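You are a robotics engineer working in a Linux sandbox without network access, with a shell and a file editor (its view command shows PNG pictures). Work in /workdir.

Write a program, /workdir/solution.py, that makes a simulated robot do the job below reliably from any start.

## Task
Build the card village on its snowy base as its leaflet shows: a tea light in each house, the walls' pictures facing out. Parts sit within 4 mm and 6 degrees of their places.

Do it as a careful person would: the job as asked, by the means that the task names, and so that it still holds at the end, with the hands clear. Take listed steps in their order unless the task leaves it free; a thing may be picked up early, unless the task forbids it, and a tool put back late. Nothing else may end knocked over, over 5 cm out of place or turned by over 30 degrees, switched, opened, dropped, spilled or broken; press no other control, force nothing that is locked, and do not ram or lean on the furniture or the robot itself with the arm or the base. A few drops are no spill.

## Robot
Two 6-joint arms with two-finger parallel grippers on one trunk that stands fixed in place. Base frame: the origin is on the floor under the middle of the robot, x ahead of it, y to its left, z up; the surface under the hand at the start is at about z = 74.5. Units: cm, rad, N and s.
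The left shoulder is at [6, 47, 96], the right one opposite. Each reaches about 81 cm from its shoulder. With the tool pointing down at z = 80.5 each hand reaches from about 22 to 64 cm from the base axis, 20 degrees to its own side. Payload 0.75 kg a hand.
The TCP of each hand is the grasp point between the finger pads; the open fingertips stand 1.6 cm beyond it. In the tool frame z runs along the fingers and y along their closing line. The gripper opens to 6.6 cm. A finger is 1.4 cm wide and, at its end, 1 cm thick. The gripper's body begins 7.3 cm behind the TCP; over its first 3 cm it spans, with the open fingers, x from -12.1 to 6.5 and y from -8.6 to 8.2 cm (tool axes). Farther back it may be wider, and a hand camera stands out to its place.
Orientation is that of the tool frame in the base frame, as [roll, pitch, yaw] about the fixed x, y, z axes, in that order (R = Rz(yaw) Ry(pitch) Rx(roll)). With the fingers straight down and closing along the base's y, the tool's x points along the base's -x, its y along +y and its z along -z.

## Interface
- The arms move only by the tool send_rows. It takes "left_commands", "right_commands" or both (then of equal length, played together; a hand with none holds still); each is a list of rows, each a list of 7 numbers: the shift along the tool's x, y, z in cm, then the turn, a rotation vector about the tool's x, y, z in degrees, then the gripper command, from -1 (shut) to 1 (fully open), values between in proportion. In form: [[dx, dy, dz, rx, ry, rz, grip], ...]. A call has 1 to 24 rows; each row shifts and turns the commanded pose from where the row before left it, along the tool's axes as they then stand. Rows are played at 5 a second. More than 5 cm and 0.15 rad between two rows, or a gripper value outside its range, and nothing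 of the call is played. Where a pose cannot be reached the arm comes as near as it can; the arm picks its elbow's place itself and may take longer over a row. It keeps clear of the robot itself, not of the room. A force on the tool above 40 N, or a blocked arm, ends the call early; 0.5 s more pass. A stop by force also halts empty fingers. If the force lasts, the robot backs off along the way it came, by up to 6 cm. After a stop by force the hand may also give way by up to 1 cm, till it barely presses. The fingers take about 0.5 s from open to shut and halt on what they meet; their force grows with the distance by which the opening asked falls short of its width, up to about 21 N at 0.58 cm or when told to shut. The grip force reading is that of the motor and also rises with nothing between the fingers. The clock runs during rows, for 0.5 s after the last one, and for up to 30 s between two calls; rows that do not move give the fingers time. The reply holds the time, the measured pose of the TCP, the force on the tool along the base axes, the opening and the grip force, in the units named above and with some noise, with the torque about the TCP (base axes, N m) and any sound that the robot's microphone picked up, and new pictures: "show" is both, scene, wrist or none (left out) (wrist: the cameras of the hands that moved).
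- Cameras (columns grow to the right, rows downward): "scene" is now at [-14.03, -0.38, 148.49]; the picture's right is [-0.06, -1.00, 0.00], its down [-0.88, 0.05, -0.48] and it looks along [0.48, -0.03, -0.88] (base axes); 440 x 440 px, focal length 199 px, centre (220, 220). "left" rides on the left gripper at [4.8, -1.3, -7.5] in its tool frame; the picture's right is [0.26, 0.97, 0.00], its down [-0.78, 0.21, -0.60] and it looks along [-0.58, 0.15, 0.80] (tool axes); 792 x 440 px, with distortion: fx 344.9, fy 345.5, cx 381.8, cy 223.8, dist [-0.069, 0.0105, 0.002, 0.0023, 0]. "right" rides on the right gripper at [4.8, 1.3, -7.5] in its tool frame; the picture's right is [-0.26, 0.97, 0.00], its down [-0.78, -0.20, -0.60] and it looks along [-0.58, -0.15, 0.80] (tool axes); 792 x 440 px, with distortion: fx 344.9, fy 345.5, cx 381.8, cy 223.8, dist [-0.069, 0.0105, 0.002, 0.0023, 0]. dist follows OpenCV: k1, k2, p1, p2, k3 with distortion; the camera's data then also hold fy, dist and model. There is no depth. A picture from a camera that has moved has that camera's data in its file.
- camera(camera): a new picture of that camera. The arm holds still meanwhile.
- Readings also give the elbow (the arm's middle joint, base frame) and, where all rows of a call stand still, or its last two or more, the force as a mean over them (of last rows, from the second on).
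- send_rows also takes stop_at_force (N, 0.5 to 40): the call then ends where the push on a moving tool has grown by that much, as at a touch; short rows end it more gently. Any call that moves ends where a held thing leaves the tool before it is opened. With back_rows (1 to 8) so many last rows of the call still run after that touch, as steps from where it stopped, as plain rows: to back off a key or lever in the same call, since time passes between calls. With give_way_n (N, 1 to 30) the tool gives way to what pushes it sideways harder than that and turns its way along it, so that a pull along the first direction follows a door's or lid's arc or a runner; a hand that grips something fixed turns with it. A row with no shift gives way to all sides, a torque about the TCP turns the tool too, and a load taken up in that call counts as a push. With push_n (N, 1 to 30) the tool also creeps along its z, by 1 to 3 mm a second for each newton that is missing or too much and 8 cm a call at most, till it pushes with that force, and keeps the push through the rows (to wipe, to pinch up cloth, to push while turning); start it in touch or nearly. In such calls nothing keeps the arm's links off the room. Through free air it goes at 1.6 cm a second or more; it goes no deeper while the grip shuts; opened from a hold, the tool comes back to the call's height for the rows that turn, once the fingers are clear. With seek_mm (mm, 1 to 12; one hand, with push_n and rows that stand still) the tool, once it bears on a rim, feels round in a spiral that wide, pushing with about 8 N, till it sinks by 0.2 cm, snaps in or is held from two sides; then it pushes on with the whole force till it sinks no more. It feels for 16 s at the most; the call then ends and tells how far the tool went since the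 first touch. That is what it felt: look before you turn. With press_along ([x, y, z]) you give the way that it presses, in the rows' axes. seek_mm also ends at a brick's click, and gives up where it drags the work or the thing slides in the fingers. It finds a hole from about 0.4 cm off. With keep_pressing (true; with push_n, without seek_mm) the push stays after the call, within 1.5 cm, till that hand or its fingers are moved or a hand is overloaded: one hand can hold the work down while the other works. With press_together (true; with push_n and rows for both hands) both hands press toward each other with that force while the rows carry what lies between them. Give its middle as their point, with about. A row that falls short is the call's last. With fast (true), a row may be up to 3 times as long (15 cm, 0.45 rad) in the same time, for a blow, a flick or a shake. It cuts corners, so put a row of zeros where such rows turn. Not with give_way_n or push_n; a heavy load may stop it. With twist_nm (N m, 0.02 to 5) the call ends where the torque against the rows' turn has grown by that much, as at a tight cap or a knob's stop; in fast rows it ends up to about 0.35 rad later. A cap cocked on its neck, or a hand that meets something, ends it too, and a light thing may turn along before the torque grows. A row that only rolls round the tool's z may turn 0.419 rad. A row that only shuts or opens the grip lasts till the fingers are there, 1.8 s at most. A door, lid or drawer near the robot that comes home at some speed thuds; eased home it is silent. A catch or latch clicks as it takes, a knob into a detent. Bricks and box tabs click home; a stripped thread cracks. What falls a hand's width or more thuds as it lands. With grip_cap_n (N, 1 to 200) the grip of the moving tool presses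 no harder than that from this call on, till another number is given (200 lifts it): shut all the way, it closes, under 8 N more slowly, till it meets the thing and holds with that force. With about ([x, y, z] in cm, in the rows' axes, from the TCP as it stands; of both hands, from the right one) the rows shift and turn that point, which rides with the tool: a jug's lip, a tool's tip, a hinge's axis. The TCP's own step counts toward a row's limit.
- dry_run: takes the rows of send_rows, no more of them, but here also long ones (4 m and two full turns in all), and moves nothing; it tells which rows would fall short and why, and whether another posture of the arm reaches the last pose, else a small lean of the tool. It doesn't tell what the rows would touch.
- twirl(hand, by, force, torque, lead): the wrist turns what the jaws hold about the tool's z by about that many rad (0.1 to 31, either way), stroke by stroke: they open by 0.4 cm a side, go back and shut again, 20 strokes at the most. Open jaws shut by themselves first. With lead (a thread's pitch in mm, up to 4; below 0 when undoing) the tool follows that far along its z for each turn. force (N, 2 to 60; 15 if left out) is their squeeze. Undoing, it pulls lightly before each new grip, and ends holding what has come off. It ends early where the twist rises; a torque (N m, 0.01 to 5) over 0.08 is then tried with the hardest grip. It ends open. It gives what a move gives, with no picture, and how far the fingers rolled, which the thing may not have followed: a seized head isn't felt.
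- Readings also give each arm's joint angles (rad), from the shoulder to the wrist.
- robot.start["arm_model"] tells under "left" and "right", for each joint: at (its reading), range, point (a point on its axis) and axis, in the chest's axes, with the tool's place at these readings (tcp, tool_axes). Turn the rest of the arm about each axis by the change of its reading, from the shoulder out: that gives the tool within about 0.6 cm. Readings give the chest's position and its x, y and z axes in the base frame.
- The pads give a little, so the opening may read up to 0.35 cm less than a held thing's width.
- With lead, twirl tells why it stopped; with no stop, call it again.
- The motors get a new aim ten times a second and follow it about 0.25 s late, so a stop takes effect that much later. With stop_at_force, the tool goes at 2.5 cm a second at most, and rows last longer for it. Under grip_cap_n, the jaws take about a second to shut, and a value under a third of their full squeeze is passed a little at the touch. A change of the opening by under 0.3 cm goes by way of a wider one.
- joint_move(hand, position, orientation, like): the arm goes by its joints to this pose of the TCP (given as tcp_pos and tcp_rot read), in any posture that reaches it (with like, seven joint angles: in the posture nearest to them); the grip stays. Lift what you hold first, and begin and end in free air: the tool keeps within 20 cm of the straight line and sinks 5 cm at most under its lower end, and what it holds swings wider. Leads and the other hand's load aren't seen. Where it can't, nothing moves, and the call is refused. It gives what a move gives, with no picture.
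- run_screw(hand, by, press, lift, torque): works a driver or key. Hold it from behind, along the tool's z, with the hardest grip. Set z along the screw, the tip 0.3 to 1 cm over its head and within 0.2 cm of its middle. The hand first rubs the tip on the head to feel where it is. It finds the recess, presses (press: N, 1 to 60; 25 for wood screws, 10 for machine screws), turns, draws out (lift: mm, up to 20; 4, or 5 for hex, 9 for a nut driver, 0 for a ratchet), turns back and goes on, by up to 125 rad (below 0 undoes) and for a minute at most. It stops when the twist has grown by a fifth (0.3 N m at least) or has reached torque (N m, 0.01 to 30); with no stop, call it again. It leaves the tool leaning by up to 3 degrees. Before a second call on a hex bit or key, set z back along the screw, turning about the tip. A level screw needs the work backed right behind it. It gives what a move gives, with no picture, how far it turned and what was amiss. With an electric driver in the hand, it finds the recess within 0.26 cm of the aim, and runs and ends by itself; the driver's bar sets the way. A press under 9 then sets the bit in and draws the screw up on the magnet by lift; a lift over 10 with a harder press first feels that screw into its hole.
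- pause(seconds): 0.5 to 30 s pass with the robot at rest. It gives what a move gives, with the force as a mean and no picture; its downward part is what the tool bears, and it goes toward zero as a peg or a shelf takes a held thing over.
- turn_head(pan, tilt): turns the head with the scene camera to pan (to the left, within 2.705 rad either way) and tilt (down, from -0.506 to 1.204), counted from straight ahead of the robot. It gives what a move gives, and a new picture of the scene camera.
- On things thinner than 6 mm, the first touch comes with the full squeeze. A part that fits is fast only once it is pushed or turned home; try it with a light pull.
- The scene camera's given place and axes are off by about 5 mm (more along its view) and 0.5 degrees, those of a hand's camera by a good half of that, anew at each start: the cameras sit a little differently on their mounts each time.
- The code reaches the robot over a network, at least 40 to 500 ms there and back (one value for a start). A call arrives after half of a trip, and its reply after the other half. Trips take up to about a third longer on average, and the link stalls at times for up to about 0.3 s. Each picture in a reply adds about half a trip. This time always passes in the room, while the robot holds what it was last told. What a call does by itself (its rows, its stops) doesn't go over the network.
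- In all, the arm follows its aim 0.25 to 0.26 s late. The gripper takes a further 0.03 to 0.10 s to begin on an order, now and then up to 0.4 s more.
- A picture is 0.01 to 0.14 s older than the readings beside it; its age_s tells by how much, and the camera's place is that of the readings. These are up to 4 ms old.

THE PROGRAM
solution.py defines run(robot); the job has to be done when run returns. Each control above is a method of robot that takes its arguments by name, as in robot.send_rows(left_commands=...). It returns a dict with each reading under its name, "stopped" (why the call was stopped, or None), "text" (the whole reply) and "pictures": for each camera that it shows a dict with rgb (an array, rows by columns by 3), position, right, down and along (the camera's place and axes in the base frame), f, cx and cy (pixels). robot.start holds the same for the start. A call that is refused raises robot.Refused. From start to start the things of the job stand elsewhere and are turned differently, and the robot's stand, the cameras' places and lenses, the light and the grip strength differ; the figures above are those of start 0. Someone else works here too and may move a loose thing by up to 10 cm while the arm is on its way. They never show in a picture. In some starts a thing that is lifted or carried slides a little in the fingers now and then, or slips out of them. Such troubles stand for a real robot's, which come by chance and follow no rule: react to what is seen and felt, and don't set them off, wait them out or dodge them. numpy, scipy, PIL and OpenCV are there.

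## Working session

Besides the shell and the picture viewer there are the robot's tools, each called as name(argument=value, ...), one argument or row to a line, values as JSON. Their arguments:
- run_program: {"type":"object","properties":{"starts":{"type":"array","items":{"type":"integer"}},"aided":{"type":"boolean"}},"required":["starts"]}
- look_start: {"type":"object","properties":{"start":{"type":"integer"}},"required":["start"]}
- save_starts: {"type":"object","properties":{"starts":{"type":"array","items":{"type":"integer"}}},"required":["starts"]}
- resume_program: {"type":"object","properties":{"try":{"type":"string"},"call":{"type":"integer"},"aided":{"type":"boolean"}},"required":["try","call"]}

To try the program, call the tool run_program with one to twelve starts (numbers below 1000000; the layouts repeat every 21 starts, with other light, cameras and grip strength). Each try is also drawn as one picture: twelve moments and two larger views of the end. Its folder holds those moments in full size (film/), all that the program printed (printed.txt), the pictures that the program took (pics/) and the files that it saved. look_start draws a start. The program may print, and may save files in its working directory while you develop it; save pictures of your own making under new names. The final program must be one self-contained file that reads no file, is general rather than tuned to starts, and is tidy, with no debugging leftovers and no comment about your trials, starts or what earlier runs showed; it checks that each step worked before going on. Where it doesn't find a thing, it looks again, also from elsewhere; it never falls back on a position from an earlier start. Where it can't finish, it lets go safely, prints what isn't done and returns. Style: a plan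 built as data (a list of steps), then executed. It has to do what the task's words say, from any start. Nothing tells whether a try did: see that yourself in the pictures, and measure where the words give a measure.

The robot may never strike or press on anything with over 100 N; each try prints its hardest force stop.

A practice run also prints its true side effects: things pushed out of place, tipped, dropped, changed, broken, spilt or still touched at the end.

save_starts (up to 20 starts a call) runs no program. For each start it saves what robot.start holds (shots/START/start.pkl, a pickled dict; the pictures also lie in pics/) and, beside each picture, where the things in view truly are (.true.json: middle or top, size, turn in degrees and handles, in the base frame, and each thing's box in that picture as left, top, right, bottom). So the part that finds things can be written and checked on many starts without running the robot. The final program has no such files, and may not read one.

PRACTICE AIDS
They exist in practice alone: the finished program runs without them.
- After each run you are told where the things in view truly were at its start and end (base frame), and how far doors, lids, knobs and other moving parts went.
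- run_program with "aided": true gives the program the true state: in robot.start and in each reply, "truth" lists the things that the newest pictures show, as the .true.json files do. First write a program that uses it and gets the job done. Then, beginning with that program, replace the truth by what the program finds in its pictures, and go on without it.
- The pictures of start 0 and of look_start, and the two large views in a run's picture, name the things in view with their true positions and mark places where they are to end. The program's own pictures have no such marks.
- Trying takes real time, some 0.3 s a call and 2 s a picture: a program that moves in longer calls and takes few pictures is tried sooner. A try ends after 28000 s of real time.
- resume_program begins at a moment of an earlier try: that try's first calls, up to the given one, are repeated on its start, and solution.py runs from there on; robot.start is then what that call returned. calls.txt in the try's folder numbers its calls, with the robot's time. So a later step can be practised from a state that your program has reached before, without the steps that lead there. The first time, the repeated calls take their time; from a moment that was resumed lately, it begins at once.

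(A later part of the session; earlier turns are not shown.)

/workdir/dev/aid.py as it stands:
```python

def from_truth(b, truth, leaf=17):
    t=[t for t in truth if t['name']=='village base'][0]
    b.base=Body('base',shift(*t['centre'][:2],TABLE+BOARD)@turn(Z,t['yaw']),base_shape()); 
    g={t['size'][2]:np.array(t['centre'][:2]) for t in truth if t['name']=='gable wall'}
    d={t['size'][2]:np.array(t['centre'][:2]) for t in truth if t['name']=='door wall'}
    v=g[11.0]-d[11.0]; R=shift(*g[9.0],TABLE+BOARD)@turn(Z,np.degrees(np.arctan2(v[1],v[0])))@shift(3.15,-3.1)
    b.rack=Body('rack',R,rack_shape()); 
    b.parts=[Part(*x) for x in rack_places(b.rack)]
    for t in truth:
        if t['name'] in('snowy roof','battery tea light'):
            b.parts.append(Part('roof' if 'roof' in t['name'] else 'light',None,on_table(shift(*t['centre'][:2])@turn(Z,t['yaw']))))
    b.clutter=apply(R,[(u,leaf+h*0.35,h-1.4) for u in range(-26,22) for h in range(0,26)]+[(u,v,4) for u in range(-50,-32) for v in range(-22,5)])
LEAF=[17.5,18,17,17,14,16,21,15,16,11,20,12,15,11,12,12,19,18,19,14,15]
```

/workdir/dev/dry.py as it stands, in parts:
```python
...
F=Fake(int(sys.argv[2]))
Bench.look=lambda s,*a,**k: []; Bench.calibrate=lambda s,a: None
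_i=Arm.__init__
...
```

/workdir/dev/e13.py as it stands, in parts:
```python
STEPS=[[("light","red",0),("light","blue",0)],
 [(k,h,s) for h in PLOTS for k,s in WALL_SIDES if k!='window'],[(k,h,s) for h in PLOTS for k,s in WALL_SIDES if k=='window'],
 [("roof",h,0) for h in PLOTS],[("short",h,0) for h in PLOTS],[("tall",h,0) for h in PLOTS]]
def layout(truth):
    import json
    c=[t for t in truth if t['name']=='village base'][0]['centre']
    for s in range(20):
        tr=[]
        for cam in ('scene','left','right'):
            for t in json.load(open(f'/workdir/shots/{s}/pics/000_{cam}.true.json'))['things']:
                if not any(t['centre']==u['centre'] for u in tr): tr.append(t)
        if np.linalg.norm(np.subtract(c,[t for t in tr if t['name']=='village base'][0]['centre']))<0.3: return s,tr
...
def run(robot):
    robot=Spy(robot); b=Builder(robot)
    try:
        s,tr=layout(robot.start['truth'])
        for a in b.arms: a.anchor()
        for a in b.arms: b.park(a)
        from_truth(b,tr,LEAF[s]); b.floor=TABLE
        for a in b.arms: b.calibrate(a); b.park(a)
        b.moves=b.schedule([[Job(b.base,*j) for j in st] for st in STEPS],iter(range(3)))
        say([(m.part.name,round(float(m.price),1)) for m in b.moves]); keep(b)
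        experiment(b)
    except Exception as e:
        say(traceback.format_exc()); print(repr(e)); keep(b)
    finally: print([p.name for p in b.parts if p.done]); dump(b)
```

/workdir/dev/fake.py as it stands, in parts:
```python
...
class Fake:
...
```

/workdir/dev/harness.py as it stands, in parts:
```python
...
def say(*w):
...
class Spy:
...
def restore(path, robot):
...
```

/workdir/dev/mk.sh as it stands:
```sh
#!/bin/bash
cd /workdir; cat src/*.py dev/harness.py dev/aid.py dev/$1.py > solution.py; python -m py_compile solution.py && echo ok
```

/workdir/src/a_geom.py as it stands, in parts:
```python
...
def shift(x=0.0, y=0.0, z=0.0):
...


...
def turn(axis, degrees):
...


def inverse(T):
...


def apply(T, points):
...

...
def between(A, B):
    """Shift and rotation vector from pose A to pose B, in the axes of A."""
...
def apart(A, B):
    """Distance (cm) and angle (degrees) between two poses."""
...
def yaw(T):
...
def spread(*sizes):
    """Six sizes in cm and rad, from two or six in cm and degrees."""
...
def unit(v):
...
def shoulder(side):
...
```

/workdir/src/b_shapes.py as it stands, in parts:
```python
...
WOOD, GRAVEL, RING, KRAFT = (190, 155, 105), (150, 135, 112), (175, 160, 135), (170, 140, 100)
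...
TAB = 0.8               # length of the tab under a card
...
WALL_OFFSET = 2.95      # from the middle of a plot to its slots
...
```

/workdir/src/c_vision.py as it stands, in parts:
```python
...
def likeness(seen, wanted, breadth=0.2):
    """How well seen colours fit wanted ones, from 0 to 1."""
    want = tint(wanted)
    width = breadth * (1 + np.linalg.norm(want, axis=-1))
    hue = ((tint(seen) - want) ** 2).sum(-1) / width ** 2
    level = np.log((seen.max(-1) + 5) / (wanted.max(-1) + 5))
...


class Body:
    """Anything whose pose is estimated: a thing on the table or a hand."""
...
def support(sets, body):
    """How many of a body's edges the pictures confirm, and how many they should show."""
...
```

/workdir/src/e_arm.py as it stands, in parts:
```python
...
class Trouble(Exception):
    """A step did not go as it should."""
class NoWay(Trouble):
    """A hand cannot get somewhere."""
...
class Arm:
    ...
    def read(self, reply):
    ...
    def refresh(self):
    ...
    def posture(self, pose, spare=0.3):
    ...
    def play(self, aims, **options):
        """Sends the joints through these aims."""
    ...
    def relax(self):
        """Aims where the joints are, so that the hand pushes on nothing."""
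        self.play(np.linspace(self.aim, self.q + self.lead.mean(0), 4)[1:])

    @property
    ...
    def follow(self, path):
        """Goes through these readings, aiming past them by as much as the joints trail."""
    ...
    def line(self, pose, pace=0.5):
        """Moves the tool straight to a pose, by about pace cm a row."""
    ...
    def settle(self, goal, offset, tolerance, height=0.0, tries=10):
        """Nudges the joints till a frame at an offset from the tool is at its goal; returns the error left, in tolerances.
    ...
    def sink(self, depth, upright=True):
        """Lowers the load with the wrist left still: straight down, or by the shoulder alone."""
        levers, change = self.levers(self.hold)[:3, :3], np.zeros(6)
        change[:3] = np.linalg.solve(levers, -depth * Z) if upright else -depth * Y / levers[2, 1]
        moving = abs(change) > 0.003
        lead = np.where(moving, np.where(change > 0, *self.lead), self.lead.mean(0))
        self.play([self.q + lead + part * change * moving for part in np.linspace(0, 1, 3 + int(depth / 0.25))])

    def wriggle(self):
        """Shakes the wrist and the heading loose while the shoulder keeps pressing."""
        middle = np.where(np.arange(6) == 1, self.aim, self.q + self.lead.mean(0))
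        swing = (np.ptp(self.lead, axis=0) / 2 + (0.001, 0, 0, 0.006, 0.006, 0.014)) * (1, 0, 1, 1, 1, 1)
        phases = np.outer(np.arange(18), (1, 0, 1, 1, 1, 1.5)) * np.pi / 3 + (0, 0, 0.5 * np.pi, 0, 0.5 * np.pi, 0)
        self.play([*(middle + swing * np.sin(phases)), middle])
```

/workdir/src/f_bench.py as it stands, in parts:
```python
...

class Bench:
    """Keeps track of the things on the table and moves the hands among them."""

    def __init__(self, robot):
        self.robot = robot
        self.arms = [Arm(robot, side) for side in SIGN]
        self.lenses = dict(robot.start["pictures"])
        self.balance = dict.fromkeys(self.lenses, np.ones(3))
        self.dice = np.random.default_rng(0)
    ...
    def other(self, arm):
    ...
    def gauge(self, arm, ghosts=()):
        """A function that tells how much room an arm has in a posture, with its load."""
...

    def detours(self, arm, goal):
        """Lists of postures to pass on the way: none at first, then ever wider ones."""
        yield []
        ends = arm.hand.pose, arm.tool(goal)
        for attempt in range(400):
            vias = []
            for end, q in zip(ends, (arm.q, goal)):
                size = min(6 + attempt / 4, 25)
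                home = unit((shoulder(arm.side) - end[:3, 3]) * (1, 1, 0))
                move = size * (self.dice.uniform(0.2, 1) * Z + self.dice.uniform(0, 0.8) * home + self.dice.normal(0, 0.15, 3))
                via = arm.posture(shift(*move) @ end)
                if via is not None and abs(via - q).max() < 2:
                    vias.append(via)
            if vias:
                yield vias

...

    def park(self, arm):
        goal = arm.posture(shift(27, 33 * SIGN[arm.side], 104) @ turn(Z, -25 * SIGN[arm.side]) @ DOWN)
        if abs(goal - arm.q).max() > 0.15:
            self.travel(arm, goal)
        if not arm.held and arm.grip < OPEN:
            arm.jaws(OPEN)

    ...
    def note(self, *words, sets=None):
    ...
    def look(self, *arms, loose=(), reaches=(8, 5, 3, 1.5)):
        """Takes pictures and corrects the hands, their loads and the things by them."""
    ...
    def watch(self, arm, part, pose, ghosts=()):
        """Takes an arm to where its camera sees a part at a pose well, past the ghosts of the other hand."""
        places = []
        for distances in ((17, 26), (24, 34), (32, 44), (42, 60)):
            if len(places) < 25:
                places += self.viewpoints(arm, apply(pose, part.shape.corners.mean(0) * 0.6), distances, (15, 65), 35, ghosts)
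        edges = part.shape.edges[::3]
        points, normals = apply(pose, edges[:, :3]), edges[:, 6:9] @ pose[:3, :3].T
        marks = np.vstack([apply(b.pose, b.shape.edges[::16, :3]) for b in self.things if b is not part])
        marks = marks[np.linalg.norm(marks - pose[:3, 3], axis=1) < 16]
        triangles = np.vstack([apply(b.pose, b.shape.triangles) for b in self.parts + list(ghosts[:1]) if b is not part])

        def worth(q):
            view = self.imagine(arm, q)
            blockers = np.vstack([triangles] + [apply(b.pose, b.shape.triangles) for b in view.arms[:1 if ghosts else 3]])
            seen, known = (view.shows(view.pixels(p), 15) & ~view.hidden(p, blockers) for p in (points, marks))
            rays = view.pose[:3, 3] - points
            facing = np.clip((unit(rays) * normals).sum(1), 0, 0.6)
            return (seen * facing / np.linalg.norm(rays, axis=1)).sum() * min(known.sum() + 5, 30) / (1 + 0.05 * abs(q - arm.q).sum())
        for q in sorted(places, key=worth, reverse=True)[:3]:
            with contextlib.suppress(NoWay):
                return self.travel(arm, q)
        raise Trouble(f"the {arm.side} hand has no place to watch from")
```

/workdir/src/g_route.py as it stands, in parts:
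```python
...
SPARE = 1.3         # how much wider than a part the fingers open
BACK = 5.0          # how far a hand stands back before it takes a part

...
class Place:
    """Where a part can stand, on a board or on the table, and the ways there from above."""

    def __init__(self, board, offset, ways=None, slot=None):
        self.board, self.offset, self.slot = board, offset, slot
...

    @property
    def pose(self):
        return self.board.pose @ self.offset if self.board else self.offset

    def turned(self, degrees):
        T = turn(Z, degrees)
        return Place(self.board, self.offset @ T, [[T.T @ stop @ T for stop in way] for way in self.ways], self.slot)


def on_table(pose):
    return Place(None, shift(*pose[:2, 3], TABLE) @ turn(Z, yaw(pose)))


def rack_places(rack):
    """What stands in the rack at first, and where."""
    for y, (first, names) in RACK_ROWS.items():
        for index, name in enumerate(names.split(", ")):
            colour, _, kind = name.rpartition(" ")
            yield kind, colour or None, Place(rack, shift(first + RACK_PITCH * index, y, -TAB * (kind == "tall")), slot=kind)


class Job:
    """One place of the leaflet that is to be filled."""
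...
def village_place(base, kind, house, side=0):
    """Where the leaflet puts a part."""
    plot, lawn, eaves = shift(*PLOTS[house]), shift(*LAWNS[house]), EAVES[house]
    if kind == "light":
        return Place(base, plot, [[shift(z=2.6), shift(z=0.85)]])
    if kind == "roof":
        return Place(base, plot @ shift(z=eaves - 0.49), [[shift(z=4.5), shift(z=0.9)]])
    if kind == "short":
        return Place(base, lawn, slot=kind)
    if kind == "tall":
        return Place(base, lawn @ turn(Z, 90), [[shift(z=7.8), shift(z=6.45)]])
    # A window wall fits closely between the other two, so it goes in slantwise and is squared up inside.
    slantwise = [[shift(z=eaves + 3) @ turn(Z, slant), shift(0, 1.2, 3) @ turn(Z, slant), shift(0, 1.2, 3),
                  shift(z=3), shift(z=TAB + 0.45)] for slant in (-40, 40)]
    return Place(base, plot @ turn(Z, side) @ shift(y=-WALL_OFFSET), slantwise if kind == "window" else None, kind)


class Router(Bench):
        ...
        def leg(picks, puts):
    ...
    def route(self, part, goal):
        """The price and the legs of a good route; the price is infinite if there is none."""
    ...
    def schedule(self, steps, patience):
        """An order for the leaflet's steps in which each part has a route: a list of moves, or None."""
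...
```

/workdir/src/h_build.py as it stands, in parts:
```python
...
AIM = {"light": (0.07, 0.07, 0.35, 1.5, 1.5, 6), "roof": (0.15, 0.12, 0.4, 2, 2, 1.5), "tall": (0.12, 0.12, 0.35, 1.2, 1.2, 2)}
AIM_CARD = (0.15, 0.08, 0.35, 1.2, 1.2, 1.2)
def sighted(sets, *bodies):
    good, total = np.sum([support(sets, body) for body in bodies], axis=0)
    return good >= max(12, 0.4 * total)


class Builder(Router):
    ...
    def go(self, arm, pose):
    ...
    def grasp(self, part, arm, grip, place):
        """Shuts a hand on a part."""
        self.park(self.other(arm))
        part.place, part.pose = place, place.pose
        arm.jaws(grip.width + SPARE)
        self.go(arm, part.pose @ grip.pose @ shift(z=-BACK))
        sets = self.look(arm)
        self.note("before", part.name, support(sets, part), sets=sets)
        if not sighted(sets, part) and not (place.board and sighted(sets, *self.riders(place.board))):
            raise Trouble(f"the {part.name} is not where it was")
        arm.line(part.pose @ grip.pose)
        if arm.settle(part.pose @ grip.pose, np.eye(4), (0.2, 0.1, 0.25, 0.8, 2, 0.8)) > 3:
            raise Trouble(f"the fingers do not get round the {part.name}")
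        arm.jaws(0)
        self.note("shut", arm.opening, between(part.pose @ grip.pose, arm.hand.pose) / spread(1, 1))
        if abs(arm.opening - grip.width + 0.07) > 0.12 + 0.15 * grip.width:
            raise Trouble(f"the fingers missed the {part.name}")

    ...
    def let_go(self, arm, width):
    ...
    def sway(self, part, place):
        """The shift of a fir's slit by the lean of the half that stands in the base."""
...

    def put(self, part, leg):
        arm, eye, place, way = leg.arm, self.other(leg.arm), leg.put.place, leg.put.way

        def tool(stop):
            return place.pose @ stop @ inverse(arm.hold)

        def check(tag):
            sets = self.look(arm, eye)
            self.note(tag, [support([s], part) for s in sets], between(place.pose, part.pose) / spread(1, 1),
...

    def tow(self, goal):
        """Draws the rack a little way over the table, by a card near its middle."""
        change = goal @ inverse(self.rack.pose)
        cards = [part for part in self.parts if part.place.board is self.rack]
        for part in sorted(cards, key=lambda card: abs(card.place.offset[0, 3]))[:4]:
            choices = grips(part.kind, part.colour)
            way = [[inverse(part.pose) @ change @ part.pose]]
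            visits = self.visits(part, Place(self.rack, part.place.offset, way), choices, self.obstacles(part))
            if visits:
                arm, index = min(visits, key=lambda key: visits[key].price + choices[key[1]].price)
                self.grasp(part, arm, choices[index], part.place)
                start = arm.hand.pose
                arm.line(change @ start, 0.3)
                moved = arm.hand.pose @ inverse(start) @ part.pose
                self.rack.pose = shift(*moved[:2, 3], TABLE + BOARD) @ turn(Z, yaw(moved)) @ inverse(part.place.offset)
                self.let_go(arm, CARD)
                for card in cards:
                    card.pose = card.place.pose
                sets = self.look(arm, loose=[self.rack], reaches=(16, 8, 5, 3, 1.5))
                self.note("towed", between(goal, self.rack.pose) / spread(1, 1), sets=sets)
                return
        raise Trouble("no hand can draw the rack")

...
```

```bash
cd /workdir && python - <<'EOF'
s=open('src/e_arm.py').read()
s=s.replace('''        """Aims where the joints are, so that the hand pushes on nothing."""
        self.play(np.linspace(self.aim, self.q + self.lead.mean(0), 4)[1:])
''','''        """Aims about where the joints are, so that the hand pushes on nothing."""
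        behind = np.clip(self.aim - self.q, self.lead[1], self.lead[0])
        behind[1] = self.lead[:, 1].mean()
        self.play(np.linspace(self.aim, self.q + behind, 4)[1:])
''')
s=s.replace('''        moving = abs(change) > 0.003
        lead = np.where(moving, np.where(change > 0, *self.lead), self.lead.mean(0))
        self.play([self.q + lead + part * change * moving for part in np.linspace(0, 1, 3 + int(depth / 0.25))])
''','''        start, moving = self.q + np.where(change > 0, *self.lead), abs(change) > 0.003
        self.play([np.where(moving, start + part * change, self.aim) for part in np.linspace(0, 1, 3 + int(depth / 0.25))])
''')
s=s.replace("middle = np.where(np.arange(6) == 1, self.aim, self.q + self.lead.mean(0))","middle = np.where(np.arange(6) == 1, self.aim, self.q + self.lead.mean(0) / 2 + (self.aim - self.q) / 2)")
s=s.replace("phases = np.outer(np.arange(18),","phases = np.outer(np.arange(12),")
open('src/e_arm.py','w').write(s)

s=open('src/c_vision.py').read()
s=s.replace("    return np.exp(-0.5 * (hue + (np.maximum(abs(level + 0.3) - 0.6, 0) / 0.25) ** 2))",
"    return np.exp(-0.5 * (hue + (np.maximum(level - 0.3, 0) / 0.25) ** 2 + (np.minimum(level + 0.8, 0) / 0.4) ** 2))")
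open('src/c_vision.py','w').write(s)

s=open('src/g_route.py').read()
s=s.replace('''    """Where a part can stand, on a board or on the table, and the ways there from above."""

    def __init__(self, board, offset, ways=None, slot=None):
        self.board, self.offset, self.slot = board, offset, slot
        self.ways = ways or [[shift(z=2.6), shift(z=TAB + 0.45)]]
''','''    """Where a part can stand, on a board or on the table, and the ways down to the mouth of that place."""

    def __init__(self, board, offset, slot=None, mouth=TAB, ways=None):
        self.board, self.offset, self.slot, self.mouth = board, offset, slot, mouth
        self.ways = ways or [[shift(z=max(mouth + 1.6, 2.6)), shift(z=mouth + HOVER)]]
''')
s=s.replace("return Place(self.board, self.offset @ T, [[T.T @ stop @ T for stop in way] for way in self.ways], self.slot)",
"return Place(self.board, self.offset @ T, self.slot, self.mouth, [[T.T @ stop @ T for stop in way] for way in self.ways])")
s=s.replace("turn(Z, yaw(pose)))\n\n\ndef rack","turn(Z, yaw(pose)), mouth=0.3)\n\n\ndef rack")
s=s.replace('-TAB * (kind == "tall")), slot=kind)','-TAB * (kind == "tall")), kind)')
s=s.replace("Place(base, plot, [[shift(z=2.6), shift(z=0.85)]])","Place(base, plot, mouth=0.4)")
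s=s.replace("Place(base, plot @ shift(z=eaves - 0.49), [[shift(z=4.5), shift(z=0.9)]])","Place(base, plot @ shift(z=eaves - 0.49), mouth=0.4, ways=[[shift(z=4.5), shift(z=0.4 + HOVER)]])")
s=s.replace("Place(base, lawn, slot=kind)","Place(base, lawn, kind)")
s=s.replace("Place(base, lawn @ turn(Z, 90), [[shift(z=7.8), shift(z=6.45)]])","Place(base, lawn @ turn(Z, 90), mouth=6.0)")
s=s.replace("shift(z=3), shift(z=TAB + 0.45)] for slant","shift(z=3), shift(z=TAB + HOVER)] for slant")
s=s.replace('shift(y=-WALL_OFFSET), slantwise if kind == "window" else None, kind)','shift(y=-WALL_OFFSET), kind, TAB, slantwise if kind == "window" else None)')
s=s.replace("BACK = 5.0 ","HOVER = 0.45        # how far above the mouth of its place a part is lined up\nBACK = 5.0 ")
open('src/g_route.py','w').write(s)

s=open('src/h_build.py').read()
s=s.replace("return good >= max(12, 0.4 * total)","return good >= max(12, 0.25 * total)")
s=s.replace('''        sets = self.look(arm)
        self.note("lifted", arm.opening, support(sets, part), between(inverse(leg.grip.pose), arm.hold) / spread(1, 1), sets=sets)
''','')
a=s.index("    def put("); b=s.index("    def tow(")
s=s[:a]+'''    def check_load(self, arm, *eyes):
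        """Sees how a part lies in the fingers."""
        sets = self.look(arm, *eyes)
        self.note("load", [support([s], arm.held) for s in sets], arm.opening, sets=sets)
        if not sighted(sets, arm.held):
            raise Trouble(f"the {arm.held.name} has slid in the fingers")

    def insert(self, arm, eye, place):
        """Lines a held part up with the mouth of its place and lowers it home, in several tries if need be."""
        part, bias = arm.held, np.zeros(2)

        def off():
            return between(place.pose, part.pose)[:3]
        for _ in range(8):
            left = arm.settle(self.sway(part, place) @ place.pose @ shift(*bias, place.mouth + 0.1), arm.hold,
                              AIM.get(part.kind, AIM_CARD), HOVER - 0.1)
            self.note("settled", left, between(place.pose, part.pose) / spread(1, 1))
            arm.sink(off()[2] - place.mouth + 0.35, upright=False)
            self.note("plunged", between(place.pose, part.pose) / spread(1, 1), arm.strain)
            if off()[2] < place.mouth - 0.15 or (abs(off()[:2]) < AIM.get(part.kind, AIM_CARD)[:2] * np.array(2.2)).all():
                if off()[2] > 1.5:
                    arm.line(place.pose @ shift(z=0.4) @ inverse(arm.hold))
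                    self.note("slid", between(place.pose, part.pose) / spread(1, 1), arm.strain)
                arm.sink(np.clip(off()[2] + 0.1, 0.1, 1))
                self.note("sunk", between(place.pose, part.pose) / spread(1, 1), arm.strain)
                if off()[2] > 0.15:
                    arm.wriggle()
                    self.note("wriggled", between(place.pose, part.pose) / spread(1, 1), arm.strain)
                self.check_load(arm, eye)
                self.note("in", between(place.pose, part.pose) / spread(1, 1))
                if off()[2] < (0.3 if place.slot else 0.2):
                    return
            bias = np.clip(bias - 0.2 * off()[:2], -0.15, 0.15)
            arm.line(place.pose @ shift(z=place.mouth + HOVER + 0.2) @ inverse(arm.hold))
            self.check_load(arm, eye)
        raise Trouble(f"the {part.name} does not go in")

    def put(self, part, leg):
        arm, eye, place, way = leg.arm, self.other(leg.arm), leg.put.place, leg.put.way

        def tool(stop):
            return place.pose @ stop @ inverse(arm.hold)
        self.park(eye)
        self.go(arm, tool(way[0]))
        stops = [tool(stop) for stop in way[::-1]] + [tool(np.eye(4)), tool(np.eye(4)) @ shift(z=-BACK)]
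        self.watch(eye, part, place.pose @ way[-1], [Body("", stop, arm.hand.shape) for stop in stops])
        self.check_load(arm, eye)
        self.note("hover", between(place.pose @ way[0], part.pose) / spread(1, 1), "hold", between(inverse(leg.grip.pose), arm.hold) / spread(1, 1))
        if len(way) > 2:
            arm.settle(place.pose @ way[0], arm.hold, (0.15, 0.15, 0.5, 2, 2, 3))
        for stop in way[1:]:
            arm.line(tool(stop))
            self.note("way", between(place.pose @ stop, part.pose) / spread(1, 1), arm.strain)
        if len(way) > 2:
            self.check_load(arm, eye)
        self.insert(arm, eye, place)
        part.place = place
        self.let_go(arm, leg.grip.width)
        sets = self.look(arm, eye, loose=[part])
        self.note("placed", support(sets, part), between(place.pose, part.pose) / spread(1, 1), sets=sets)

'''+s[b:]
s=s.replace("Place(self.rack, part.place.offset, way)","Place(self.rack, part.place.offset, ways=way)")
open('src/h_build.py','w').write(s)
s=open('src/f_bench.py').read()
s=s.replace("facing = np.clip((unit(rays) * normals).sum(1), 0, 0.6)","facing = np.clip((unit(rays) * normals).sum(1), 0, 0.6) * contrast")
s=s.replace("        marks = np.vstack([apply(b.pose, b.shape.edges[::16, :3])","        contrast = np.where(likeness(edges[:, 9:12], np.array(KRAFT)) > 0.3, 0.35, 1)\n        marks = np.vstack([apply(b.pose, b.shape.edges[::16, :3])")
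open('src/f_bench.py','w').write(s)
EOF
tail -16 tmp/d10/notes.txt | cut -c1-150
cat > dev/t1.py <<'EOF'
import os,sys; os.chdir('/workdir')
exec(open('dev/fake.py').read()); exec(open('dev/harness.py').read())
F=Fake(10); b=restore('tmp/d10/state0106.pkl',Spy(F)); L,R=b.arms
print(R.held,R.hand.pose,R.q,b.gauge(R)(R.q),L.hand.pose[:3,3])
m=[m for m in b.moves if not m.part.done][0]; print(m.part.name,m.part.pose[:3,3],m.job.place.pose[:3,3])
for p in b.parts:
    if not hasattr(p.place,'mouth') and p.place: p.place.mouth=0.8
m.job.place.mouth=0.8
price,legs=b.route(m.part,m.job.place)
for l in legs:
    for T in (l.pick.place.pose@l.grip.pose@shift(z=-BACK),l.put.place.pose@l.put.way[0]@l.grip.pose):
        q=l.arm.posture(T,0.15); print(l.arm.side,T[:3,3],q,b.gauge(l.arm)(q))
EOF
python dev/t1.py
```

```text
Traceback (most recent call last):
  File "<string>", line 28, in run
  File "<string>", line 17, in experiment
  File "/workdir/src/h_build.py", line 139, in deliver
    self.put(part, leg)
    ~~~~~~~~^^^^^^^^^^^
  File "/workdir/src/h_build.py", line 80, in put
    self.go(arm, tool(way[0]))
    ~~~~~~~^^^^^^^^^^^^^^^^^^^
  File "/workdir/src/h_build.py", line 25, in go
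    self.travel(arm, q)
    ~~~~~~~~~~~^^^^^^^^
  File "/workdir/src/f_bench.py", line 99, in travel
    raise NoWay(f"no clear way for the {arm.side} hand")
NoWay: no clear way for the right hand

<__main__.Part object at 0x7f89aceccc20> [[-0.    1.   -0.   58.1 ]
 [ 0.71  0.    0.71 -5.3 ]
 [ 0.71  0.   -0.71 84.1 ]
 [ 0.    0.    0.    1.  ]] [0.49 1.11 0.66 0.78 1.09 1.78] 1.7999999523162842 [ 27.  33. 104.]
red gable [58.1 -3.8 78.5] [39.34 -4.36 75.9 ]Traceback (most recent call last):
  File "/workdir/dev/t1.py", line 11, in <module>
    for T in (l.pick.place.pose@l.grip.pose@shift(z=-BACK),l.put.place.pose@l.put.way[0]@l.grip.pose):
              ^^^^^^^^^^^^^^^^^
AttributeError: 'NoneType' object has no attribute 'pose'
```

```bash
cd /workdir && grep LEG tmp/d10/notes.txt | tail -2; cat > dev/t1.py <<'EOF'
import os,sys; os.chdir('/workdir')
exec(open('dev/fake.py').read()); exec(open('dev/harness.py').read())
F=Fake(10); b=restore('tmp/d10/state0106.pkl',Spy(F)); L,R=b.arms
m=[m for m in b.moves if not m.part.done][0]
m.job.place.mouth=0.8
price,legs=b.route(m.part,m.job.place)
l=legs[0]; T=l.put.place.pose@l.put.way[0]@l.grip.pose
q=l.arm.posture(T,0.15); print(price,len(legs),l.arm.side,T[:3,3],q,b.gauge(l.arm)(q))
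room=b.gauge(R)
for k,v in enumerate(b.detours(R,q)):
    if k%40==1:
        path=np.vstack([np.linspace(a,c,8) for a,c in zip([R.q]+v,v+[q])]); print(k,len(v),np.array([room(x) for x in path]).round(1))
EOF
python dev/t1.py
```

```text
76 LEG blue door left [-0.00 0.00 -8.50 0.00 -30.00 0.00] 1.19
95 LEG red gable right [-1.50 0.00 -5.60 0.00 45.00 0.00] 2.87
2.0 2 right [ 31.04 -22.59  84.1 ] [0.41 0.18 2.46 1.51 0.66 0.75] 1.5
1 2 [1.8 2.2 2.3 2.1 2.  1.8 1.7 1.5 1.5 2.5 2.4 2.5 2.5 2.5 2.4 2.5 2.5 2.5 2.5 2.2 1.9 1.7 1.6 1.5]
41 2 [1.8 2.4 2.  2.  2.5 1.5 0.4 0.3 0.3 2.5 2.5 2.5 2.  2.5 2.5 0.4 0.4 1.4 2.2 2.5 2.5 2.5 2.4 1.5]
81 2 [1.8 2.3 2.3 2.1 1.9 1.8 1.6 1.5 1.5 2.5 2.5 2.5 2.5 2.5 2.5 2.5 2.5 2.5 2.5 2.5 2.5 2.1 1.2 1.5]
121 2 [ 1.8  2.5  2.5  2.5  2.5  2.5  2.5  2.5  2.5  2.5  2.5  2.5  2.5  2.5  2.5 -1.  -1.   0.   0.7  2.1  2.5  2.5  2.5  1.5]
161 2 [ 1.8  2.5  2.3  2.5  2.5  2.5  2.5  2.5  2.5  2.5  2.5  2.5  2.5  2.5 -2.  -2.  -2.  -2.  -1.6 -1.4  1.1  2.5  2.5  1.5]
201 2 [ 1.8  1.7  0.8  1.4  2.2  2.4  2.1  2.5  2.5  2.5  2.5  2.5  2.5  2.  -1.  -1.7 -1.7 -2.1 -1.5 -0.8  1.6  2.5  2.5  1.5]
241 2 [1.8 1.2 1.4 2.5 2.5 2.5 2.5 2.5 2.5 2.5 2.5 2.5 1.6 2.1 0.5 2.2 2.2 2.5 2.5 2.5 2.5 2.2 1.8 1.5]
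281 2 [1.8 2.5 2.5 2.5 2.5 2.5 2.5 2.5 2.5 2.5 2.5 2.5 2.5 2.5 2.5 2.5 2.5 2.5 2.5 2.5 2.5 2.1 1.7 1.5]
321 2 [1.8 2.5 2.5 2.5 2.5 2.5 2.5 2.5 2.5 2.5 2.5 2.5 2.5 2.5 2.5 1.5 1.5 2.5 2.5 2.5 2.5 2.3 1.4 1.5]
361 2 [1.8 2.  1.4 2.4 2.5 2.5 2.5 2.5 2.5 2.5 2.5 2.5 2.5 2.5 2.5 2.5 2.5 2.5 2.5 2.5 2.1 1.6 1.5 1.5]
```

```bash
cd /workdir && python - <<'EOF'
s=open('src/f_bench.py').read()
a=s.index("    def detours("); b=s.index("    def park(")
s=s[:a]+'''    def detour(self, arm, q, size):
        """A posture near another, mostly above it and toward the shoulder; None if the one drawn is out of reach."""
        pose = arm.tool(q)
        home = unit((shoulder(arm.side) - pose[:3, 3]) * (1, 1, 0))
        move = size * (self.dice.uniform(0.2, 1) * Z + self.dice.uniform(-0.1, 0.7) * home + self.dice.normal(0, 0.15, 3))
        via = arm.posture(shift(*move) @ pose, 0.2)
        return via if via is not None and abs(via - q).max() < 2 else None

    def clear_way(self, arm, goal):
        """The postures between which an arm can go straight, to get to a goal. Ways are grown from both ends till they meet."""
        room = self.gauge(arm)
        ends = [(arm.tool(q), room(q)) for q in (arm.q, goal)]

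        def clear(a, b, care):
            for q in np.roll(strides(a, b)[::-1], 3, axis=0):
                wanted = min(gap - 0.3 + 0.2 * care ** 2 * np.dot(apart(arm.tool(q), end), (1, 0.1)) for end, gap in ends)
                if room(q) < min(wanted, 2.2 * care):
                    return False
            return True
        if clear(arm.q, goal, 1):
            return [arm.q, goal]
        trees = [[arm.q]], [[goal]]
        for attempt in range(300):
            own, others, care = trees[attempt % 2], trees[1 - attempt % 2], 1 - attempt / 600
            way = own[self.dice.integers(len(own)) * (attempt % 6 > 3)]
            via = self.detour(arm, way[-1], self.dice.uniform(5, min(8 + attempt / 3, 20)))
            if via is not None and clear(way[-1], via, care):
                own.append(way + [via])
                for other in others[:1] + others[1:][-3:]:
                    if clear(via, other[-1], care):
                        return (own[-1] + other[::-1])[::-1 if attempt % 2 else 1]
        raise NoWay(f"no clear way for the {arm.side} hand")

    def travel(self, arm, goal):
        """Takes an arm to a posture, starting and stopping gently."""
        arm.trim = np.eye(4)
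        arm.refresh()
        way = self.clear_way(arm, goal)
        stops = np.vstack([arm.q] + list(map(strides, way, way[1:])))
        times = (1 - np.cos(np.linspace(0, np.pi, int(len(stops) * 0.7) + 4)[1:])) / 2 * (len(stops) - 1)
        arm.follow(np.transpose([np.interp(times, range(len(stops)), column) for column in stops.T]))

'''+s[b:]
s=s.replace('''class Bench:''','''def strides(a, b):
    """Postures on the straight way from one to another, so close that no part of the arm moves far between them."""
    return np.linspace(a, b, int(abs(b - a) @ (50, 50, 45, 15, 25, 10) / 2.5) + 2)[1:]


class Bench:''')
open('src/f_bench.py','w').write(s)
s=open('dev/e13.py').read()
s=s.replace("        say([(m.part.name","        b.moves=b.schedule([[Job(b.base,*j) for j in st if j[1]==HOUSE[s%2] or j[0] in ('short','tall')] for st in STEPS[1:]],iter(range(3)))\n        say([(m.part.name").replace("        b.moves=b.schedule([[Job(b.base,*j) for j in st] for st in STEPS],iter(range(3)))\n","").replace("def layout","HOUSE=['red','blue']\ndef layout")
open('dev/e15.py','w').write(s)
EOF
sed -i 's/Bench.look=lambda s,\*a,\*\*k: \[\]/Bench.look=lambda s,*a,**k: []; Arm.wriggle=lambda s: None/' dev/dry.py
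dev/mk.sh e15; export OMP_NUM_THREADS=1 OPENBLAS_NUM_THREADS=1; time (echo 10 11 14 15 | xargs -n1 -P2 sh -c 'python dev/dry.py dev/e15.py $0 | sed "s/^/$0 /"'); grep -h LEG tmp/d1[0145]/notes.txt | cut -c1-90
```

```text
ok
10 TypeError("'NoneType' object is not iterable")
10 []
10 calls 5 real 1 pic 0 move 0 cpu 2 MB 108
14 ['red window', 'short', 'red door', 'short', 'red window', 'tall', 'red gable', 'tall', 'roof']
14 calls 208 real 27 pic 0 move 0 cpu 27 MB 116
11 ['short', 'blue window', 'short', 'blue door', 'tall', 'blue window', 'blue gable', 'tall', 'roof']
11 calls 231 real 41 pic 0 move 0 cpu 41 MB 115
15 ['short', 'blue window', 'short', 'blue door', 'tall', 'blue window', 'blue gable', 'tall', 'roof']
15 calls 226 real 30 pic 0 move 0 cpu 30 MB 116
6 LEG blue door left [-0.00 0.00 -8.50 0.00 -5.00 0.00] 1.01
22 LEG blue gable right [-0.00 0.00 -8.50 0.00 35.00 0.00] 2.26
44 LEG blue gable right [-0.00 0.00 -8.50 0.00 -5.00 0.00] 2.26
65 LEG blue window left [-0.00 0.00 -6.60 0.00 0.00 0.00] 1.98
89 LEG blue window left [2.04 0.00 -7.05 0.00 -50.00 0.00] 4.41
109 LEG blue window right [0.68 0.00 -7.29 0.00 10.00 0.00] 4.41
132 LEG roof right [-0.00 0.00 -5.80 -0.00 0.00 -90.00] 1.00
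150 LEG short left [-0.00 0.00 -4.60 0.00 0.00 0.00] 1.00
169 LEG short right [-0.00 0.00 -4.60 0.00 10.00 0.00] 1.02
191 LEG tall left [0.12 0.00 -8.59 0.00 -10.00 0.00] 1.47
211 LEG tall right [0.12 0.00 -8.59 0.00 -10.00 0.00] 1.48
5 LEG red door left [-0.00 0.00 -6.50 46.59 -0.00 -173.87] 1.25
22 LEG red gable left [1.50 0.00 -5.60 0.00 -30.00 0.00] 1.54
43 LEG red window left [-0.00 0.00 -4.60 0.00 0.00 0.00] 2.18
65 LEG red window right [-0.00 0.00 -4.60 0.00 -5.00 0.00] 2.74
86 LEG red window left [-0.00 0.00 -4.60 0.00 0.00 0.00] 2.74
110 LEG roof left [-0.00 0.00 -5.80 -0.00 0.00 -90.00] 1.00
129 LEG short left [-0.00 0.00 -4.60 0.00 0.00 0.00] 1.00
150 LEG short right [-0.00 0.00 -4.60 0.00 10.00 0.00] 1.49
168 LEG tall right [-0.12 0.00 -8.59 0.00 10.00 0.00] 1.48
187 LEG tall left [0.18 0.00 -8.58 0.00 -15.00 0.00] 1.54
5 LEG blue door left [-0.00 0.00 -8.50 0.00 0.00 0.00] 1.00
21 LEG blue gable right [-0.00 0.00 -8.50 0.00 45.00 0.00] 2.54
41 LEG blue gable left [-0.00 0.00 -8.50 0.00 0.00 0.00] 2.54
61 LEG blue window left [-0.68 0.00 -7.29 0.00 -10.00 0.00] 2.01
83 LEG blue window left [2.04 0.00 -7.05 0.00 -50.00 0.00] 4.13
104 LEG blue window left [-0.00 0.00 -7.30 0.00 0.00 0.00] 4.13
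127 LEG roof left [-0.00 0.00 -5.80 -0.00 0.00 -90.00] 1.00
146 LEG short left [-0.00 0.00 -4.60 0.00 0.00 0.00] 1.00
165 LEG short right [-0.00 0.00 -4.60 0.00 20.00 0.00] 1.08
184 LEG tall left [0.12 0.00 -8.59 0.00 -10.00 0.00] 1.47
205 LEG tall right [-0.24 0.00 -8.56 0.00 20.00 0.00] 1.74
real	1m0.475s
user	1m40.898s
sys	0m0.578s
```

run_program(
  starts=[11,14,36,56],
  aided=true,
)

```text
start 11: the program ran to its end; ended at 1178 s after 360 calls; force stops 0; side effects: none; picture: runs/019_start11/film.png
truly, at the start (base frame, cm): village base middle [37.6, 2.1, 75.4], turned -83.0 degrees; battery tea light middle [31.1, 28.1, 76.3], turned -90.0 degrees; snowy roof middle [40.5, 25.8, 77.5], turned -74.0 degrees; door wall middle [50.6, 1.0, 79.6], turned -88.0 degrees; gable wall middle [56.6, 7.6, 79.6], turned -88.0 degrees; window wall middle [49.9, 26.2, 78.0], turned -88.0 degrees; window wall middle [51.0, -15.8, 78.0], turned -88.0 degrees; battery tea light middle [64.0, -23.9, 76.3], turned 4.0 degrees; snowy roof middle [34.8, -21.9, 77.5], turned -56.0 degrees; door wall middle [56.1, 24.4, 80.6], turned -88.0 degrees; gable wall middle [57.0, -9.2, 80.6], turned -88.0 degrees; window wall middle [56.8, -0.8, 79.0], turned -88.0 degrees; window wall middle [50.3, 9.4, 79.0], turned -88.0 degrees; short fir half middle [50.1, 17.8, 78.5], turned -88.0 degrees; tall fir half middle [56.3, 16.0, 79.7], turned -88.0 degrees; short fir half middle [50.8, -7.4, 78.5], turned -88.0 degrees
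truly, at the end (base frame, cm): village base middle [37.5, 2.1, 75.4], turned -83.0 degrees; battery tea light middle [31.1, 28.1, 76.3], turned -90.0 degrees; snowy roof middle [40.5, 25.8, 77.5], turned -74.0 degrees; door wall middle [50.6, 1.0, 79.6], turned -88.0 degrees; gable wall middle [56.6, 7.6, 79.6], turned -88.0 degrees; window wall middle [49.9, 26.2, 78.0], turned -88.0 degrees; window wall middle [51.0, -15.8, 78.0], turned -88.0 degrees; battery tea light middle [64.0, -23.9, 76.3], turned 4.0 degrees; snowy roof middle [39.5, -2.6, 85.3], turned -83.0 degrees; door wall middle [35.9, -3.1, 80.6], turned -83.0 degrees; gable wall middle [42.7, -2.2, 80.6], turned 97.0 degrees; window wall middle [39.0, 0.0, 79.0], turned -173.0 degrees; short fir half middle [33.8, 14.3, 78.5], turned -83.0 degrees; tall fir half middle [33.8, 14.2, 80.6], turned 7.0 degrees; short fir half middle [37.0, -10.7, 78.5], turned -82.0 degrees; tall fir half middle [57.3, -17.6, 79.7], turned -88.0 degrees
Trouble('the tall is not where it was')
['short', 'blue window', 'short', 'blue door', 'tall', 'blue window', 'blue gable', 'roof']
calls 360 real 1277 pic 160 move 994 cpu 110 MB 207

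start 14: the program ran to its end; ended at 1043 s after 343 calls; force stops 0; side effects: none; picture: runs/019_start14/film.png
truly, at the start (base frame, cm): village base middle [34.1, 9.5, 75.4], turned -87.0 degrees; battery tea light middle [31.9, 31.2, 76.3], turned -104.0 degrees; snowy roof middle [42.2, 31.2, 77.5], turned -90.0 degrees; door wall middle [51.3, 1.1, 79.6], turned -90.0 degrees; gable wall middle [57.5, 7.5, 79.6], turned -90.0 degrees; window wall middle [51.4, 26.3, 78.0], turned -90.0 degrees; window wall middle [51.2, -15.7, 78.0], turned -90.0 degrees; battery tea light middle [44.9, -0.8, 76.3], turned -31.0 degrees; snowy roof middle [41.0, -16.5, 77.5], turned -67.0 degrees; door wall middle [57.6, 24.3, 80.6], turned -90.0 degrees; gable wall middle [57.5, -9.3, 80.6], turned -90.0 degrees; window wall middle [57.5, -0.9, 79.0], turned -90.0 degrees; window wall middle [51.3, 9.5, 79.0], turned -90.0 degrees; short fir half middle [51.3, 17.9, 78.5], turned -90.0 degrees; tall fir half middle [57.5, 15.9, 79.7], turned -90.0 degrees; short fir half middle [51.3, -7.3, 78.5], turned -90.0 degrees
truly, at the end (base frame, cm): village base middle [34.0, 9.4, 75.4], turned -87.0 degrees; battery tea light middle [31.9, 31.2, 76.3], turned -104.0 degrees; snowy roof middle [34.8, 14.4, 83.3], turned -87.0 degrees; door wall middle [31.6, 14.2, 79.6], turned -87.0 degrees; gable wall middle [38.3, 14.6, 79.6], turned 93.0 degrees; window wall middle [35.1, 11.4, 78.0], turned 3.0 degrees; window wall middle [34.8, 17.3, 78.0], turned -176.0 degrees; battery tea light middle [44.9, -0.8, 76.3], turned -31.0 degrees; snowy roof middle [41.0, -16.5, 77.5], turned -67.0 degrees; door wall middle [57.5, 24.3, 80.6], turned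 -90.0 degrees; gable wall middle [57.5, -9.3, 80.6], turned -90.0 degrees; window wall middle [57.5, -0.9, 79.0], turned -90.0 degrees; window wall middle [51.3, 9.5, 79.0], turned -90.0 degrees; short fir half middle [31.1, 21.8, 78.5], turned -87.0 degrees; tall fir half middle [31.2, 21.8, 80.6], turned 3.0 degrees; short fir half middle [32.6, -3.3, 78.5], turned -86.0 degrees
['red window', 'short', 'red door', 'short', 'red window', 'tall', 'red gable', 'tall', 'roof']
calls 343 real 1181 pic 154 move 931 cpu 86 MB 207

start 36: the program ran to its end; ended at 196 s after 52 calls; force stops 0; side effects: none; picture: runs/019_start36/film.png
truly, at the start (base frame, cm): village base middle [36.3, 8.3, 75.4], turned -91.0 degrees; battery tea light middle [33.3, 31.8, 76.3], turned -96.0 degrees; snowy roof middle [41.3, 30.7, 77.5], turned -96.0 degrees; door wall middle [51.8, 1.3, 79.6], turned -86.0 degrees; gable wall middle [57.6, 8.1, 79.6], turned -86.0 degrees; window wall middle [50.0, 26.4, 78.0], turned -86.0 degrees; window wall middle [53.0, -15.5, 78.0], turned -86.0 degrees; battery tea light middle [29.3, -13.5, 76.3], turned -83.0 degrees; snowy roof middle [41.5, -14.7, 77.5], turned -166.0 degrees; door wall middle [56.4, 24.9, 80.6], turned -86.0 degrees; gable wall middle [58.8, -8.6, 80.6], turned -86.0 degrees; window wall middle [58.2, -0.3, 79.0], turned -86.0 degrees; window wall middle [51.2, 9.7, 79.0], turned -86.0 degrees; short fir half middle [50.6, 18.0, 78.5], turned -86.0 degrees; tall fir half middle [57.0, 16.5, 79.7], turned -86.0 degrees; short fir half middle [52.4, -7.1, 78.5], turned -86.0 degrees
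truly, at the end (base frame, cm): village base middle [36.3, 8.3, 75.4], turned -91.0 degrees; battery tea light middle [33.3, 31.8, 76.3], turned -96.0 degrees; snowy roof middle [41.3, 30.7, 77.5], turned -96.0 degrees; door wall middle [51.8, 1.3, 79.6], turned -86.0 degrees; gable wall middle [57.6, 8.1, 79.6], turned -86.0 degrees; window wall middle [50.0, 26.4, 78.0], turned -86.0 degrees; window wall middle [53.0, -15.5, 78.0], turned -86.0 degrees; battery tea light middle [29.3, -13.5, 76.3], turned -83.0 degrees; snowy roof middle [41.5, -14.7, 77.5], turned -166.0 degrees; door wall middle [56.4, 24.9, 80.6], turned -86.0 degrees; gable wall middle [58.8, -8.6, 80.6], turned -86.0 degrees; window wall middle [58.2, -0.3, 79.0], turned -86.0 degrees; window wall middle [51.2, 9.7, 79.0], turned -86.0 degrees; short fir half middle [50.6, 18.0, 78.5], turned -86.0 degrees; tall fir half middle [57.0, 16.5, 79.7], turned -86.0 degrees; short fir half middle [52.4, -7.1, 78.5], turned -86.0 degrees
TypeError("'NoneType' object is not iterable")
[]
calls 52 real 174 pic 27 move 119 cpu 24 MB 154

start 56: the program ran to its end; ended at 994 s after 346 calls; force stops 0; side effects: none; picture: runs/019_start56/film.png
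truly, at the start (base frame, cm): village base middle [34.1, 9.5, 75.4], turned -87.0 degrees; battery tea light middle [31.9, 31.2, 76.3], turned -104.0 degrees; snowy roof middle [42.2, 31.2, 77.5], turned -90.0 degrees; door wall middle [51.3, 1.1, 79.6], turned -90.0 degrees; gable wall middle [57.5, 7.5, 79.6], turned -90.0 degrees; window wall middle [51.4, 26.3, 78.0], turned -90.0 degrees; window wall middle [51.2, -15.7, 78.0], turned -90.0 degrees; battery tea light middle [44.9, -0.8, 76.3], turned -31.0 degrees; snowy roof middle [41.0, -16.5, 77.5], turned -67.0 degrees; door wall middle [57.6, 24.3, 80.6], turned -90.0 degrees; gable wall middle [57.5, -9.3, 80.6], turned -90.0 degrees; window wall middle [57.5, -0.9, 79.0], turned -90.0 degrees; window wall middle [51.3, 9.5, 79.0], turned -90.0 degrees; short fir half middle [51.3, 17.9, 78.5], turned -90.0 degrees; tall fir half middle [57.5, 15.9, 79.7], turned -90.0 degrees; short fir half middle [51.3, -7.3, 78.5], turned -90.0 degrees
truly, at the end (base frame, cm): village base middle [34.1, 9.6, 75.4], turned -87.0 degrees; battery tea light middle [31.9, 31.2, 76.3], turned -104.0 degrees; snowy roof middle [34.8, 14.6, 83.3], turned -87.0 degrees; door wall middle [31.7, 14.5, 79.6], turned -87.0 degrees; gable wall middle [38.3, 14.8, 79.6], turned 93.0 degrees; window wall middle [35.1, 11.7, 78.0], turned 3.0 degrees; battery tea light middle [44.9, -0.8, 76.3], turned -31.0 degrees; snowy roof middle [43.2, -11.5, 77.5], turned -68.0 degrees; door wall middle [56.7, 24.8, 80.6], turned -89.0 degrees; gable wall middle [57.1, -8.7, 80.6], turned -89.0 degrees; window wall middle [50.6, 9.9, 79.0], turned -89.0 degrees; short fir half middle [31.2, 22.1, 78.5], turned -87.0 degrees; tall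 fir half middle [31.2, 22.2, 80.6], turned 3.0 degrees; short fir half middle [32.5, -3.0, 78.5], turned 93.0 degrees; card holder middle [54.1, 4.8, 75.2], turned -89.0 degrees; folded red t-shirt middle [45.2, 48.5, 77.6], turned -89.0 degrees
['red window', 'short', 'red door', 'short', 'red window', 'tall', 'red gable', 'tall', 'roof']
calls 346 real 1134 pic 151 move 894 cpu 81 MB 207
```

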